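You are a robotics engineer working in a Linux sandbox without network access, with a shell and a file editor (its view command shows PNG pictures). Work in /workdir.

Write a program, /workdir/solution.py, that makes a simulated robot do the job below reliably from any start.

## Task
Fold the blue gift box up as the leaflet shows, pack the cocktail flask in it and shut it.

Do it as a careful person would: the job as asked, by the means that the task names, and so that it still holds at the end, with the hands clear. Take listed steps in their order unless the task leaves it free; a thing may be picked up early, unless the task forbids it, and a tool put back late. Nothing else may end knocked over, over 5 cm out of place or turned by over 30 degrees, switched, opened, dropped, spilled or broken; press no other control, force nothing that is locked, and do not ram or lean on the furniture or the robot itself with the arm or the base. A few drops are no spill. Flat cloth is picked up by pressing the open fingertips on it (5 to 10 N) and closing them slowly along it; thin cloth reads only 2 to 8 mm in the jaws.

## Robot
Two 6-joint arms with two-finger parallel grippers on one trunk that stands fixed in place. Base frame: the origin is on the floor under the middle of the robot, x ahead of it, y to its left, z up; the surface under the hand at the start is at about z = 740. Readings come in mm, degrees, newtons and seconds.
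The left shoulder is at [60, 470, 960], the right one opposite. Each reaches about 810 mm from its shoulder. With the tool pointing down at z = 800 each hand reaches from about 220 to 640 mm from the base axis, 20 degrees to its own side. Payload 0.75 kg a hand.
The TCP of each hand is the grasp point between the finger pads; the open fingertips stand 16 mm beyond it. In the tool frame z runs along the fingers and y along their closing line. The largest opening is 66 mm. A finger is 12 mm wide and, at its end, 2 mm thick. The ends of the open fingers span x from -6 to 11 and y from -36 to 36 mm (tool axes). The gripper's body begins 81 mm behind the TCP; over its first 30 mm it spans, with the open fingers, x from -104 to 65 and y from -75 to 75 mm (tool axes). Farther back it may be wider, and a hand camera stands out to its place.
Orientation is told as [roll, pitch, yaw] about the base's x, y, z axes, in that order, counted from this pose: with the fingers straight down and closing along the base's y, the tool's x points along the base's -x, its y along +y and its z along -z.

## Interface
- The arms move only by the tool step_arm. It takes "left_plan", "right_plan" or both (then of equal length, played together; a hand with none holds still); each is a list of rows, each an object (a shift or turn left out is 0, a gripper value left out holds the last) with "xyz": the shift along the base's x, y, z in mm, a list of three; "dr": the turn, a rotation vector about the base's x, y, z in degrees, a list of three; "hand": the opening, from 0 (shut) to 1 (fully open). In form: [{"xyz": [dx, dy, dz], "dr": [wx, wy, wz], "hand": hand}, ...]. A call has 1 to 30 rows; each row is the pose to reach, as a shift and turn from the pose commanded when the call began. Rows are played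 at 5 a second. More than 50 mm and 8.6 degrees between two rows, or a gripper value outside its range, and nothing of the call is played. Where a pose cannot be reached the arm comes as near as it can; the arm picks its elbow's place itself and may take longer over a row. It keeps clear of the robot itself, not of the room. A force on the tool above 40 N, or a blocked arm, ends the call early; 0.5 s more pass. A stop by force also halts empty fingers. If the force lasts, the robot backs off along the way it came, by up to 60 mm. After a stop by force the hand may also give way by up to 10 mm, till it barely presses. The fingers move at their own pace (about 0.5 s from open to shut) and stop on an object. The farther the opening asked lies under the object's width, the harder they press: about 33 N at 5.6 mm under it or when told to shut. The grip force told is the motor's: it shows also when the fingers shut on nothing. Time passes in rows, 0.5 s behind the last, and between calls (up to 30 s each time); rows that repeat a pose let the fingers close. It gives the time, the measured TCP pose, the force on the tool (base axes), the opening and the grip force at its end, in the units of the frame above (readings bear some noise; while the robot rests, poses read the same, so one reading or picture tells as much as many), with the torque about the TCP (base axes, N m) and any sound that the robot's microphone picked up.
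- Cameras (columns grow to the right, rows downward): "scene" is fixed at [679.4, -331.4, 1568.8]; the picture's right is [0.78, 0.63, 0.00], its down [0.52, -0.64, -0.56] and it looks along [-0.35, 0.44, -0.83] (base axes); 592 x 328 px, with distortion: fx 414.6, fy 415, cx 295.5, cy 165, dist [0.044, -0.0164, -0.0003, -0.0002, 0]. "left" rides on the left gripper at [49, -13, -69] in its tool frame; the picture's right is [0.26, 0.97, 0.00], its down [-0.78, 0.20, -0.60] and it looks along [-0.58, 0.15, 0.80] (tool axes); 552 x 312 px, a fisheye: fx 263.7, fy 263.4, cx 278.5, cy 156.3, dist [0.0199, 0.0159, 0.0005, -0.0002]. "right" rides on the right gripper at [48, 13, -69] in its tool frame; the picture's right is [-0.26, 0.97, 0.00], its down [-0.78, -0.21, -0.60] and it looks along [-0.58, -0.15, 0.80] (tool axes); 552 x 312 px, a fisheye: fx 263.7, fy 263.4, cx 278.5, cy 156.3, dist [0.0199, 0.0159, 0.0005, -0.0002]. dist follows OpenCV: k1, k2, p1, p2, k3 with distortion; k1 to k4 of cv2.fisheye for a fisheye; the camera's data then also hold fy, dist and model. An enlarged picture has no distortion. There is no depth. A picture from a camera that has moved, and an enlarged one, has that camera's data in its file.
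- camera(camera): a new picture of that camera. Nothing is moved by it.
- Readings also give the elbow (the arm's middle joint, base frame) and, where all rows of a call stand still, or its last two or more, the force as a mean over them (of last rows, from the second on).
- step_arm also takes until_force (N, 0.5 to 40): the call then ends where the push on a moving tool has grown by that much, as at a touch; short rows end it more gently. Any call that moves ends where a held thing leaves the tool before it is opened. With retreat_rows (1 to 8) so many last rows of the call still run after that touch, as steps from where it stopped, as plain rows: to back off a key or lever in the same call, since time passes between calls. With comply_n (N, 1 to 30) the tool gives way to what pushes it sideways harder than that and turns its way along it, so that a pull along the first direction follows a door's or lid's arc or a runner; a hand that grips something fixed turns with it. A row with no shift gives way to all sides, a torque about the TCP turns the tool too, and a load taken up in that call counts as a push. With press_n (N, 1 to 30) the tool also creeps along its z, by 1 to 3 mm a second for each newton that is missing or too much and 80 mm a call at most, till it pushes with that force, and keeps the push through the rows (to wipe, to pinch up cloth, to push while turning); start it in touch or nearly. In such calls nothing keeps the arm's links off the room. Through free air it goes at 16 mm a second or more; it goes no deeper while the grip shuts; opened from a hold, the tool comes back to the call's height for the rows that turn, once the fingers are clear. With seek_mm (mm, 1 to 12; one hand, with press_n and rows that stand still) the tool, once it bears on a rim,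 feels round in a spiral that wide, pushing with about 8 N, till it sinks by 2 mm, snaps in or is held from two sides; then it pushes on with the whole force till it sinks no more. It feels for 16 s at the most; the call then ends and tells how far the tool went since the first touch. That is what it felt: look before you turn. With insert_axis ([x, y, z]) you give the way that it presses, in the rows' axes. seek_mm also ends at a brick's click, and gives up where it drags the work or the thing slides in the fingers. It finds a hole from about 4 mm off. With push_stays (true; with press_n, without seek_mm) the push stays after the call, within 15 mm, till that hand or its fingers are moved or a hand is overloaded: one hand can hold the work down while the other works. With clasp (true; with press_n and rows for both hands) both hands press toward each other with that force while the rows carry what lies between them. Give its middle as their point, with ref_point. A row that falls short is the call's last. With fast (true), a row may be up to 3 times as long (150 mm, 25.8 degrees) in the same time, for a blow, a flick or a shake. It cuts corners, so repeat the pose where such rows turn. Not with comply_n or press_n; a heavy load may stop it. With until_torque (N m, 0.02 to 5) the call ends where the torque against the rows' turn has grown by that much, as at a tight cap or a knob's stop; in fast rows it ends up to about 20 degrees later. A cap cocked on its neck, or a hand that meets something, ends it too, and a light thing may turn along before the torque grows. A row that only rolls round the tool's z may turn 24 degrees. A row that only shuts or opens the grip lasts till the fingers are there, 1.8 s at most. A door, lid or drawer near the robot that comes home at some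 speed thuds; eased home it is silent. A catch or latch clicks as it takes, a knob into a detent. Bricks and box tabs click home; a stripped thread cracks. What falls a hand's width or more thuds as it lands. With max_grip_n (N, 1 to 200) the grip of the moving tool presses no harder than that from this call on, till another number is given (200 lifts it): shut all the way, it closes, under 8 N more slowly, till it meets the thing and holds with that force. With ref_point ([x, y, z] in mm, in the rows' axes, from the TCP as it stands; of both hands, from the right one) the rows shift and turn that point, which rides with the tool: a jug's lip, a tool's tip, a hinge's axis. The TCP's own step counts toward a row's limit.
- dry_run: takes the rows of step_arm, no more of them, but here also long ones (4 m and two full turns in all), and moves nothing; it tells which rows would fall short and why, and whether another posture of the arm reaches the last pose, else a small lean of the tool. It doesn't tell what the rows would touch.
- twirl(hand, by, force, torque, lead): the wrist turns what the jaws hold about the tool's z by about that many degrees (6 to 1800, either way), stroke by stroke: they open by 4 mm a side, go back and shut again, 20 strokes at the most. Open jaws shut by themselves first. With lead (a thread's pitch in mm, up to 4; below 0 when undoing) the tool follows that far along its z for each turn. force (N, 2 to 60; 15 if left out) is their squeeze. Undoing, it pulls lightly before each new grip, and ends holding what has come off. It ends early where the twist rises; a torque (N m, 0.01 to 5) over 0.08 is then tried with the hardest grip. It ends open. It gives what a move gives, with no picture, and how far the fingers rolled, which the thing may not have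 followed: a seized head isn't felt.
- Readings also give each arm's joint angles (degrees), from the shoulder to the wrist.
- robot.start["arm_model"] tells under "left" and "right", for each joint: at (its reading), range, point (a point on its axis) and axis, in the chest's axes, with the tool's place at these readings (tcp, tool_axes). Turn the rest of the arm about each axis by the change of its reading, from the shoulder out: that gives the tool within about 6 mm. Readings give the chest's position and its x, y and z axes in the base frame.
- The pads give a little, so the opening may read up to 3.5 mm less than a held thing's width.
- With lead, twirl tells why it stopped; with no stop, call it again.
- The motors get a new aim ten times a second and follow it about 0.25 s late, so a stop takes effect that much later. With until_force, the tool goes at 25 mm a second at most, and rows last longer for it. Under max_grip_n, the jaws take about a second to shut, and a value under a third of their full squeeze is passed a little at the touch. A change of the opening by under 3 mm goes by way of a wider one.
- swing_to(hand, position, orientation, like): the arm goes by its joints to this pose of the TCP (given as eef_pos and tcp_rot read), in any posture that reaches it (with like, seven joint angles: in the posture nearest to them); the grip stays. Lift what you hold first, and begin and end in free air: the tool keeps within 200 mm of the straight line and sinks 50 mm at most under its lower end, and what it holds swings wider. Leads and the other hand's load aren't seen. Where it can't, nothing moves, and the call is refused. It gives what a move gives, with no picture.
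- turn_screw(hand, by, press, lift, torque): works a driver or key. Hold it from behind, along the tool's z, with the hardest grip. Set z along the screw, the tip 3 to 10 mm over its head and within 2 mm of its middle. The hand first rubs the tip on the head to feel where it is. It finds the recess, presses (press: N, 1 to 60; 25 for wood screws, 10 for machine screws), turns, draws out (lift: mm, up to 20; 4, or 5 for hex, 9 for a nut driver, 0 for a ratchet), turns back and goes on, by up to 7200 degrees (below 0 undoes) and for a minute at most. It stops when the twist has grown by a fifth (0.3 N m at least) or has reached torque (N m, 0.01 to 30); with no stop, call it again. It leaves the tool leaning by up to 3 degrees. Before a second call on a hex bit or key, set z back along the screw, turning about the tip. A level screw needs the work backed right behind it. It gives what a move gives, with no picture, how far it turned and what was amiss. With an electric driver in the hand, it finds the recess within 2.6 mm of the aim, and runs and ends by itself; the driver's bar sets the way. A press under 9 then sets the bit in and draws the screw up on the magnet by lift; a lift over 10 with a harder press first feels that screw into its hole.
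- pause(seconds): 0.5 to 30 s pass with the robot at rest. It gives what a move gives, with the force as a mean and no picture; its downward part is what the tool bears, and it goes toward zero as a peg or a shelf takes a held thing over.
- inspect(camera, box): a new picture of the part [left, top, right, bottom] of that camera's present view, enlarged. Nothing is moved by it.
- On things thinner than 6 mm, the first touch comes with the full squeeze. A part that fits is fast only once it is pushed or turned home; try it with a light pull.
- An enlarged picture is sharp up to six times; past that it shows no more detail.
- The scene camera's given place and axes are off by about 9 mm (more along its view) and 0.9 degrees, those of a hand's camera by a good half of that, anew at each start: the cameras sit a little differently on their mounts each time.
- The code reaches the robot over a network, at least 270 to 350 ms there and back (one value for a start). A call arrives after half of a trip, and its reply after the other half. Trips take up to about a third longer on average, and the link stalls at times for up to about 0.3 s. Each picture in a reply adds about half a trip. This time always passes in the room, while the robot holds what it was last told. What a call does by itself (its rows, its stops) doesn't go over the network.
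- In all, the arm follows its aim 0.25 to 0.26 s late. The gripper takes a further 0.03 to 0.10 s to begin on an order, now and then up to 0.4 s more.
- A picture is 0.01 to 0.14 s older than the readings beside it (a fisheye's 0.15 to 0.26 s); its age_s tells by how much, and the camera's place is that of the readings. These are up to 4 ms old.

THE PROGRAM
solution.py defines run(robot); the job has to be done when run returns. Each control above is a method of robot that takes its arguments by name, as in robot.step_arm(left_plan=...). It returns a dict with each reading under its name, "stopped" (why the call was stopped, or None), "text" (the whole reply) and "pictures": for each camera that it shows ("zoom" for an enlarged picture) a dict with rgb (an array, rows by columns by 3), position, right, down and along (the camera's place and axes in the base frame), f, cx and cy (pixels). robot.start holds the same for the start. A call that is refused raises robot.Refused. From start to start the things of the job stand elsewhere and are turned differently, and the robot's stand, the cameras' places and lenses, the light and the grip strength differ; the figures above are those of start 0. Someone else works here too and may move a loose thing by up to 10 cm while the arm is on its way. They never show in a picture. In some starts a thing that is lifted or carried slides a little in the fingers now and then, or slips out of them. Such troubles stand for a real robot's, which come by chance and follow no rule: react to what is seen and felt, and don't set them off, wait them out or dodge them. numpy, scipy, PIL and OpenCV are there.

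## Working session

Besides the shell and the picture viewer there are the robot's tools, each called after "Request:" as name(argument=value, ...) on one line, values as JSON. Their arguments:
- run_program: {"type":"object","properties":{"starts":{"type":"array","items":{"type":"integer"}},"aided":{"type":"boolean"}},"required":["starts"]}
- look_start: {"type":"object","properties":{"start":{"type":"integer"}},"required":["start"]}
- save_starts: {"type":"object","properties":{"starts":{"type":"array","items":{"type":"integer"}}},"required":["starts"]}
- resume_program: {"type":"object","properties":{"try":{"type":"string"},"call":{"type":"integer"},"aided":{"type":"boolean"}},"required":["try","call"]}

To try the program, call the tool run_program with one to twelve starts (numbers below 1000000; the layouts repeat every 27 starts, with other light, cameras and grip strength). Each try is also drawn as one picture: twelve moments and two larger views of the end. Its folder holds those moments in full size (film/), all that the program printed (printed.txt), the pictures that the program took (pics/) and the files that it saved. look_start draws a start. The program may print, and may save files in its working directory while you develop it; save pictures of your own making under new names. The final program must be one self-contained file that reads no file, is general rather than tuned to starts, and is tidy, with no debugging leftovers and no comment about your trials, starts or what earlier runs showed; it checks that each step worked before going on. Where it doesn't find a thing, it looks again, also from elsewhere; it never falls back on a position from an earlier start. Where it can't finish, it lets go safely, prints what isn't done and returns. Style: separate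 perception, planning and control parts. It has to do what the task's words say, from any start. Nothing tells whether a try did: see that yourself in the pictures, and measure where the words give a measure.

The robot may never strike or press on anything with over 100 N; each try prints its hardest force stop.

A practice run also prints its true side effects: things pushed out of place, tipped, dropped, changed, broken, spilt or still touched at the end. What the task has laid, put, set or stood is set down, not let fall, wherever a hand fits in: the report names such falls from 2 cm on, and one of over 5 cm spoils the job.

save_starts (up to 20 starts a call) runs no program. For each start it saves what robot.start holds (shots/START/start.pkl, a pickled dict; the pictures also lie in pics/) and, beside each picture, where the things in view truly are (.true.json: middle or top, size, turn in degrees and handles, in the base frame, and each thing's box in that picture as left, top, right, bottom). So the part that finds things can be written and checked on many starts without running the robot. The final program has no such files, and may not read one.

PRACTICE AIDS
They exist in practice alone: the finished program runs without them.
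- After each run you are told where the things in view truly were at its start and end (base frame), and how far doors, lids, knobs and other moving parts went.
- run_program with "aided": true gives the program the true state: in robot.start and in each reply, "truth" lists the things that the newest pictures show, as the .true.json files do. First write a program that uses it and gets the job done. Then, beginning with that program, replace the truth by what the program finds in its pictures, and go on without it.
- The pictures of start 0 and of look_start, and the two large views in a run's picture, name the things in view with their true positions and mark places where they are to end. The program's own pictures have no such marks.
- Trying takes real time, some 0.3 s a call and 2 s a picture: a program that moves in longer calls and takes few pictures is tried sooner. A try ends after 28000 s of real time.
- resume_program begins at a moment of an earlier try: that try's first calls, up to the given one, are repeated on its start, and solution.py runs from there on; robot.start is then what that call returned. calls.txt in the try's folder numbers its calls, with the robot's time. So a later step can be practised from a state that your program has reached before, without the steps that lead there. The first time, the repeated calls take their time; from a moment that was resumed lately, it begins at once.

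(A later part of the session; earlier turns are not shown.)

```bash
cd /workdir && wc -l src/*.py && cat solution.py && cat src/f_job.py
```

```text
   178 src/a_geom.py
   171 src/b_things.py
   429 src/c_sight.py
   169 src/d1_space.py
   371 src/d2_plans.py
   319 src/d3_tasks.py
   248 src/e_ctrl.py
   642 src/f_job.py
  2527 total
exec(open('/workdir/dev.py').read())
def run(robot):
    j=resume(robot,'077_start18',473)
    attempt(j.shut_lid)
# ----------------------------------------------------------------------------
# The job
# ----------------------------------------------------------------------------
STILL, TOUCHED, PUSHED = (3.0, 3.0, 1.2), (6.0, 6.0, 3.0), (14.0, 14.0, 8.0)
LOST, ANYWHERE = (60.0, 60.0, 22.0), (110.0, 110.0, 90.0)
SLIDE_MISSES = ((7, 0, 0), (-7, 0, 0), (0, 0, 3), (0, 0, -3))
PINCH_SLANTS = (2.7, 3.3, 2.4, 3.8, 2.9, 2.0, 3.1)
ROCKS = ((6, 0), (14, 10), (14, -6), (18, 0), (20, 10), (20, -8), (24, 0), (24, 12), (26, 0))


class Worker:
    """What the hands and eyes can do, and what they know of the things."""

    def __init__(self, robot):
        self.rig = Rig(robot)
        self.eyes = Eyes(self.rig)
        self.arms, self.move = self.rig.arms, self.rig.move
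        self.box = self.world = self.held = self.picked = None
        self.places, self.drag_force = {}, 11.0

    def things(self):
        return np.vstack([self.box.points(), self.world.points])

    def around(self, hand):
        return np.vstack([self.world.points, self.arms[OTHER[hand]].shape.points])

    def go(self, hand, way, bend=1):
        self.rig.travel(hand, way, self.things(), bend, max_grip_n=200)

    def watch(self, hand, distance=400.0, azimuth=100.0, elevation=38.0, aim=(0, 0, 45)):
        """Take the hand out of the way, to where its camera sees the box."""
        things = np.vstack([self.box.points(), self.around(hand)])
        way = watch_way(hand, self.box.frame(*aim), things, distance, azimuth, elevation)
        if np.linalg.norm(way.tip - self.arms[hand].tip) > 25:
            self.go(hand, way)

    def look(self, spread=TOUCHED, loose=None):
        """Find the box anew. `loose` gives the creases that may have changed: (expected angle or None, doubt)."""
        standing = [name for name in ("front wall", "back wall") if self.box.angles[name] > 30]
        loose = {**dict.fromkeys(standing + ["lid"] * bool(standing), (None, 2.5)), **(loose or {})}
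        guess = self.box.changed({name: angle for name, (angle, _) in loose.items() if angle is not None})
        doubts = {name: doubt for name, (_, doubt) in loose.items()}
        self.box = self.find_box(guess, spread, doubts)

    def find_box(self, guess, spread, doubts):
        """Look where the box should be, then farther round, and at last also from elsewhere."""
        found = []
        for reach in (spread, LOST, ANYWHERE, ANYWHERE):
            if len(found) == 3:
                for hand in HANDS:
                    if self.idle(hand):
                        self.watch(hand, 500, 130)
            found.append(locate_box(self.eyes.views(guess.points(), 30 + 2 * reach[0]), guess, reach, doubts))
            box, agreeing = max(found, key=lambda pair: pair[1])
            self.note("agreeing %.2f" % found[-1][1]) if found[-1][1] < 0.7 else None
            if agreeing > 0.66 - 0.06 * len(found):
                return box
        raise Trouble("the box was not found")

    def idle(self, hand):
        return self.arms[hand].load is None and self.arms[hand].shape.distance(self.things()) > 15

    def approach(self, task):
        """Bring the hand to the start of a task, see that the box is still there, and return the option chosen."""
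        for _ in range(3):
            option, room = task.best(self.box, self.around(task.hand), 5.0)
            self.note("%s room %.0f" % (option, room))
            if room < -20:
                raise Trouble("the %s hand has no room for its work" % task.hand)
            self.go(task.hand, task.plan(self.box, option)[0][1][0], task.bend)
            before = self.box.points()
            if not self.held:
                self.look(STILL)
            if np.abs(self.box.points() - before).max() < 12:
                return option
        raise Trouble("the box does not stay in its place")

    def run(self, hand, steps):
        for name, ways in steps:
            for _ in range(3):
                if isinstance(ways, list):
                    done, ways = self.move({hand: ways}, step=12, free=[hand] * (name == "near")), ways[-1:]
                else:
                    done = self.rig.grip(hand, ways)
                self.note(name, hand)
                if "(%s hand): the force" % hand in str(self.rig.reply["stopped"]):
                    raise Trouble("the %s hand met something" % hand)
                if done:
                    break

    def prepare(self, task):
        """Approach a task; its steps, from where the hand then is."""
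        option = self.approach(task)
        return task.plan(self.box, option)[bool(self.held):]

    def perform(self, task):
        self.run(task.hand, self.prepare(task))

    def back_off(self, hand, distance=60.0):
        tip, axes = self.arms[hand].goal
        self.move({hand: [Way(tip), Way(tip + 6 * UP), Way(tip + 6 * UP - distance * axes[:, 2])]})

    def attach(self, hand):
        """From now on the box goes where this hand goes."""
        self.held = hand, *self.arms[hand].pose

    def holding(self, frame=None, lift=0.0, **more):
        """The holding hand's pose with the box in this frame."""
        (_, tip, axes), now = self.held, self.box.frame
        frame = frame or now
        return Way(frame(now.local(tip)) + lift * UP, frame.axes @ now.axes.T @ axes, **more)

    def turned_hold(self, point, rotation, **more):
        """The holding hand's pose, turned about a point of the box's frame."""
        (_, tip, axes), frame = self.held, self.box.frame
        turned = turn(frame.dir(rotation))
        return Way(frame(point) + turned @ (tip - frame(point)), turned @ axes, **more)

    def tilt_front_wall(self, angle):
        way = self.turned_hold(PANELS["front wall"].hinge, (0, angle - self.box.angles["front wall"], 0), push=-14 * UP, rows=3)
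        self.held, self.box = (self.held[0], way.tip, way.axes), self.box.changed({"front wall": angle})
        self.move({self.held[0]: way})

    def carry_box(self, target):
        hand, there = self.held[0], self.holding(target, rows=2)
        self.move({hand: [self.holding(lift=3), self.holding(target, lift=3)]}, step=15, swivel=4)
        self.move({hand: there})
        self.held, self.box = (hand, there.tip, there.axes), self.box.changed(frame=target)
        self.move({hand: self.holding(push=-20 * UP, rest=True, rows=3)})
        self.note("carried", hand)

    def let_go(self, gap=34.0):
        hand, self.held = self.held[0], None
        self.move({hand: Way(*self.arms[hand].pose, push=-2 * UP, rest=True, rows=2)})
        self.rig.grip(hand, gap, 2)
        self.back_off(hand, 70)


class Job(Worker):
    def stages(self):
        """The parts of the job: what each does, how, and which creases it may change."""
        def wall(name):
            return ("raise the %s wall" % name, partial(self.raise_wall, name),
                    [name + " wall"] + ["%s %s ear" % (hand, name) for hand in HANDS])

        def side(hand):
            return ("fold in the %s ears and raise that side" % hand, partial(self.prepare_side, hand),
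                    ["%s %s ear" % (hand, name) for name in ("front", "back")] + list(flap_of(hand)[:3]))

        return [("find the things", self.survey, []), ("clear the table", self.clear_table, []),
                wall("back"), wall("front"), side("left"), side("right"),
                ("lock the right wall", self.lock_right, flap_of("right")[:3]),
< truncated lines 207-385 >
...is_packed(self):
        self.watch("right", 300, 160)
        flask, seen = search_flask(self.eyes.views(self.box.points(["base"]), 60), self.box.frame.origin, CARD)
        corners = self.box.frame.local(flask_points(flask))
        self.note("packed %s %.2f" % (np.abs(corners).max(0), seen))
        self.watch("right")
        return seen > 0.4 and np.all(np.abs(corners[:, :2]) < (56, 86))

    # -- front and back wall -------------------------------------------------
    def raise_wall(self, wall):
        name, ear = wall + " wall", "left %s ear" % wall
        for slant in PINCH_SLANTS:
            if self.box.angles[name] > 66:
                return
            self.place_box(name)
            if self.box.angles[ear] < 12 and self.box.angles[name] < 12:
                lifted = self.pinch_ear(wall, slant)
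                self.watch("left", 300)
                self.look(TOUCHED, {ear: (22 * lifted, 6)})
                if self.box.angles[ear] < 12:
                    continue
            self.fold_wall(wall)
            self.watch("left")
            self.box = self.box.changed({name: 78})
            self.look(PUSHED, {name: (78, 20), ear: (-20, 20), "right %s ear" % wall: (0, 15)})
        raise Trouble("the %s did not stay up" % name)

    def place_box(self, name):
        """Slide the box until it lies well for this stage."""
        stage, target = STAGES[name], self.places[name]
        for attempt in range(9):
            if stage.room(self.box.frame, self.world) >= stage.room(target, self.world) - 1 - attempt:
                return
            path = slide_path(self.box, target, self.world)
            hand, option, count = slide_move(self.box, path, self.world)
            if hand is None:
                break
            self.watch(OTHER[hand], 520)
            slid = self.slide(hand, option, path[:count])
            expected = self.box.points()
            self.watch(hand)
            self.look(PUSHED)
            if slid and np.linalg.norm(self.box.points() - expected, axis=1).mean() > 60:
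                self.drag_force = min(self.drag_force + 3, 17)
        raise Trouble("the box could not be slid to a good place")

    def slide(self, hand, option, path):
        """Press two fingertips on the card and take the box along; True if the hand went all the way."""
        arm, push, slid = self.arms[hand], -self.drag_force * UP, False
        self.perform(Task(hand, press_plan, [option], enough=0))
        if np.abs(wrap(self.box.frame.params() - path[0].params())).max() < 15:
            ways = [press_plan(self.box.changed(frame=frame), hand, *option)[-1][1][0] for frame in path[1:]]
            slid = self.move({hand: [Way(vec(*way.tip[:2], arm.tip[2]), way.axes, push=push) for way in ways]}, step=15)
            self.note("dragged %.0f" % self.drag_force, hand)
            if slid:
                self.rig.insist(hand, vec(*arm.goal[0][:2], arm.tip[2]), arm.goal[1], push=push, most=14)
                self.move({hand: Way(*arm.pose, push=-3 * UP, rest=True, rows=3)})
            else:
                self.drag_force = max(self.drag_force - 4, 3)
            reached = np.argmin([np.abs(turn_of(way.axes @ arm.pose[1].T)).max() + np.linalg.norm(way.tip - arm.tip) for way in ways])
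            self.box = self.box.changed(frame=path[reached + 1])
            self.note("slid to %s" % self.box.frame.params(), hand)
        self.back_off(hand)
        return slid

    def pinch_ear(self, wall, slant, force=23.0):
        """Press one finger before the ear's crease, close the other on its edge and tilt the hand."""
        arm, steps = self.arms["left"], self.prepare(pinch_task(wall))
        pinch = Pinch(self.box, "left", wall)
        way, inner = pinch.way, pinch.inner
        self.run("left", steps[:-1])
        self.move({"left": [way(slant + 0.3, inner, 4), way(slant, inner, 3, rest=True),
                            way(slant, inner, 3, force=force, rest=True, rows=3)]}, step=4)
        self.note("down", "left")
        self.move({"left": way(slant, inner + 1, 3, 63, force, gap=40, rest=True, rows=5)}, max_grip_n=9)
        inner = pinch.along(arm)
        self.note("shut %.1f" % inner, "left")
        for lean in (3, 18, 28, 40, pinch.tilt):
            self.move({"left": way(-lean, inner, 3.5, arm.gap - 0.5, force * (1 - lean / 150))}, swivel=2.5)
            self.note("tilt %d" % lean, "left")
            if arm.gap < 41:
                break
        span = arm.gap
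        self.move({"left": [way(-lean, inner, 5, span, gap=span + 3.5, rows=2), way(-lean, inner, 14, span, gap=MAX_GAP),
                            way(-lean / 2, inner, 70, span)]}, max_grip_n=200)
        return lean >= 40

    def fold_wall(self, wall):
        """The right hand holds the base down while the left raises the wall by its ear."""
        self.perform(hold_task(wall))
        self.rig.bear("right", 18)
        self.attach("right")
        self.approach(wall_task(wall))
        steps = wall_plan(self.box, "left", wall)
        self.run("left", steps[1:5])
        gripped = self.arms["left"].gap > 0.8
        if gripped:
            self.move({"left": steps[5][1]})
            self.box = self.box.changed({wall + " wall": 72})
        self.held = None
        self.back_off("right", 110)
        self.watch("right")
        if gripped:
            self.move({"left": steps[6][1]})
            self.note("over", "left")
            self.rig.call("pause", seconds=15)
            self.move({"left": steps[7][1]})
            self.move({"left": steps[8][1]})
        else:
            self.rig.grip("left", 45)
            self.run("left", steps[:1])

    # -- ears and side walls -------------------------------------------------
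    def prepare_side(self, hand):
        """With the other hand on the front wall, fold this side's ears in and raise its flap."""
        self.take_front_wall(OTHER[hand], self.places[hand + " flap"])
        for wall in ("front", "back"):
            self.fold_ear(hand, wall)
        self.raise_flap(hand)
        if hand == "left":
            self.let_go()
            self.watch("right")
            self.look(TOUCHED, {"front wall": (None, 5), "back wall": (None, 4)})

    def take_front_wall(self, hand, target):
        """Grip the front wall from above and carry the box to the target."""
        there, holding = self.box.changed(frame=target), front_hold_task(hand)
        task = front_grip_task(hand)
        task.options = sorted(task.options, key=lambda option: -min(holding.room(there, self.world.points, option, 4),
                                                                    task.room(self.box, self.world.points, option, 4)))[:1]
        self.perform(task)
        self.expect_grip(hand, 0.8, "the front wall")
        self.attach(hand)
        self.tilt_front_wall(76)
        self.carry_box(target)
        self.look(TOUCHED, {"back wall": (None, 5), **{"%s %s ear" % (OTHER[hand], wall): (None, 8) for wall in ("front", "back")}})

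    def expect_grip(self, hand, least, what):
        if self.arms[hand].gap < least:
            raise Trouble("the %s hand missed %s" % (hand, what))

    def fold_ear(self, hand, wall):
        name = "%s %s ear" % (hand, wall)
        for _ in range(4):
            if self.box.angles[name] > 66:
                return
            self.perform(ear_task(hand, wall))
            self.watch(hand, 280)
            self.look(TOUCHED, {name: (78, 15), "back wall": (None, 6)})
        raise Trouble("the %s did not stay in" % name)

    def raise_flap(self, hand):
        """Tip the box so that a finger gets under the side flap, raise the flap and crease it over the ears."""
        holder, names, left = self.held[0], flap_of(hand), hand == "left"
        for _ in range(4):
            if self.box.angles[names[0]] > 30:
                return
            steps = self.prepare(side_task(hand, SideFlap.raising))
            tipped = self.turned_hold(vec(0, -194 if left else 90, 0), (7 if left else -10, 0, 0), rows=3)
            self.move({holder: [self.holding(rows=2), tipped]})
            self.note("tipped", holder)
            self.run(hand, steps[:2])
            self.move({holder: [self.holding(rows=4), self.holding(push=-18 * UP, rows=2)], hand: steps[2][1]})
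            self.run(hand, steps[3:])
            self.box = self.box.changed(flap_angles(hand, 48, 34, 15))
            self.watch(hand, 330, 125)
            self.look(TOUCHED, {names[0]: (48, 15), names[1]: (34, 8), names[2]: (15, 8), "back wall": (None, 6)})
        raise Trouble("the %s side did not stay up" % hand)

    def take_side_wall(self, hand):
        """Grip a locked side wall from above."""
        self.perform(side_grip_task(hand))
        self.expect_grip(hand, 5, "the side wall")
        self.attach(hand)

    def lock_right(self):
        """Roll the right inner wall in while the left hand holds the back wall upright."""
        if not self.held:
            self.take_front_wall("left", self.places["right flap"])
        steps = self.prepare(side_task("right", SideFlap.rolling))
        self.run("right", steps[:1])
        self.tilt_front_wall(93)
        self.let_go()
        self.box = self.box.changed({"front wall": 84})
        self.perform(draw_task("left"))
        self.box = self.box.changed({"back wall": 91})
        self.attach("left")
        self.roll_side("right", steps[1:])
        self.let_go()
        self.box = self.box.changed({"back wall": 87, "front wall": 87})
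        self.watch("left")
        self.attach("right")
        self.look(TOUCHED, {"back wall": (87, 3), "lid": (None, 4)})

    def lock_left(self):
        """Roll the left inner wall in while the right hand holds the locked wall."""
        if not self.held:
            self.take_side_wall("right")
        self.carry_box(self.places["left roll"])
        self.look(TOUCHED, {name: (None, 5) for name in flap_of("left")[:2]})
        self.roll_side("left", self.prepare(side_task("left", SideFlap.rolling)))
        self.let_go(24)
        self.watch("right")
        self.attach("left")
        self.look(TOUCHED, {"back wall": (87, 3), "lid": (None, 4)})
        self.carry_box(self.places["lid"])
        self.let_go(24)
        self.watch("left")
        self.look(TOUCHED, {"back wall": (87, 3), "lid": (None, 4)})

    def roll_side(self, hand, steps):
        """Curl the raised flap over the ears, squeeze it and rock it downward until the tab clicks into its slot."""
        frame, clicks = self.box.frame, self.rig.clicks
        self.run(hand, steps + [("shut", 0)])
        tip, axes = frame(frame.local(self.arms[hand].tip)[0], SIDE[hand] * 85, 16), steps[-1][1][-1].axes
        for force, lean in ROCKS:
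            if self.rig.clicks > clicks:
                break
            self.move({hand: Way(tip, turn(frame.dir(SIDE[hand] * lean, 0, 0)) @ axes, push=-force * UP, rows=3)})
            self.note("rock %d %d" % (force, lean), hand)
        self.move({hand: Way(tip, axes, push=-12 * UP, rest=True, rows=2)})
        if self.rig.clicks == clicks:
            raise Trouble("the tab of the %s wall did not click" % hand)
        self.box = self.box.changed(flap_angles(hand, 90, 85, 95, 90, 90))

    # -- the lid -------------------------------------------------------------
    def fold_wings(self):
        """Fold each wing in while the other hand holds the box by its side wall."""
        for hand in HANDS[::-1]:
            name = hand + " lid wing"
            for _ in range(4):
                if self.box.angles[name] > 87:
                    break
                if not self.held:
                    self.take_side_wall(OTHER[hand])
                    self.carry_box(self.places["lid"])
                    self.look(TOUCHED, {"back wall": (None, 3), "lid": (None, 4)})
                self.fold_wing(hand)
                self.box = self.box.changed({name: 94})
                self.watch(hand, 330, 140, aim=(30, SIDE[hand] * 30, 105))
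                self.look(TOUCHED, {name: (94, 12), "back wall": (86, 4), "lid": (None, 4)})
            if self.box.angles[name] < 83:
                raise Trouble("the %s did not stay in" % name)
            if self.held:
                self.let_go(30)
                self.watch(OTHER[hand])
                self.look()

    def fold_wing(self, hand):
        """Push a wing of the lid round, harder where the hand falls behind, and squeeze it flat."""
        arm, force = self.arms[hand], 2.0
        option = self.approach(wing_task(hand))
        wing = Wing(self.box, hand, *option)
        steps = wing.plan()
        self.run(hand, steps[1:2])
        for angle in wing.SWEEP:
            way, normal = wing.on(angle, force), wing.normal(angle)
            self.run(hand, [("wing", [way])])
            force = np.clip(force + 0.8 * (way.tip - arm.tip) @ normal * arm.stiffness(normal), 2.0, 6.0)
        self.run(hand, steps[3:])

    def shut_lid(self):
        if not self.lid_is_shut():
            self.fold_tuck()
            self.lead_tuck_in()
            self.watch("left")
            self.look(PUSHED, {"lid": (85, 15), "back wall": (90, 2)})
        if not self.lid_is_shut():
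            raise Trouble("the lid did not stay shut")

    def lid_is_shut(self):
        return self.box.angles["lid"] + self.box.angles["back wall"] > 174

    def fold_tuck(self):
        self.perform(tuck_task("left"))
        self.box = self.box.changed({"lid": 11, "tuck flap": 58})
        self.watch("left")
        self.watch("right", 300, 95, 22, (0, -30, 95))
        self.look(PUSHED, {"tuck flap": (58, 10), "back wall": (90, 2), "lid": (11, 8)})

    def lead_tuck_in(self):
        """Take the corner of lid and tuck flap in the jaws, turn it until the flap is behind the front wall, and press."""
        arm, (slant,) = self.arms["left"], self.approach(lid_task())

        def seen(lid, tuck):
            self.look(TOUCHED, {"lid": (lid - 1, 9), "tuck flap": (tuck, 12), "back wall": (91, 1)})
            return Corner(self.box, slant)

        def turn_to(lid):
            ways = corner.turning(*arm.goal, lid)
            self.run("left", [("turned", ways)])
            if np.linalg.norm(ways[-1].tip - arm.tip) > 10:
                raise Trouble("the lid is blocked")

        corner = Corner(self.box, slant)
        span = corner.span
        self.run("left", corner.forming())
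        corner = seen(corner.formed, Corner.TUCK - 3)
        turn_to(Corner.BEFORE_RIM)
        corner = seen(Corner.BEFORE_RIM, self.box.angles["tuck flap"])
        if self.box.angles["tuck flap"] < 96:
            turn_to(35)
            raise Trouble("the tuck flap slipped out of the fingers")
        turn_to(Corner.INSIDE)
        self.run("left", corner.pressing(span))
        self.box = self.box.changed({"lid": 88, "tuck flap": 90})


def run(robot):
    undone = Job(robot).do()
    if undone:
        print("Not done:", undone)
```

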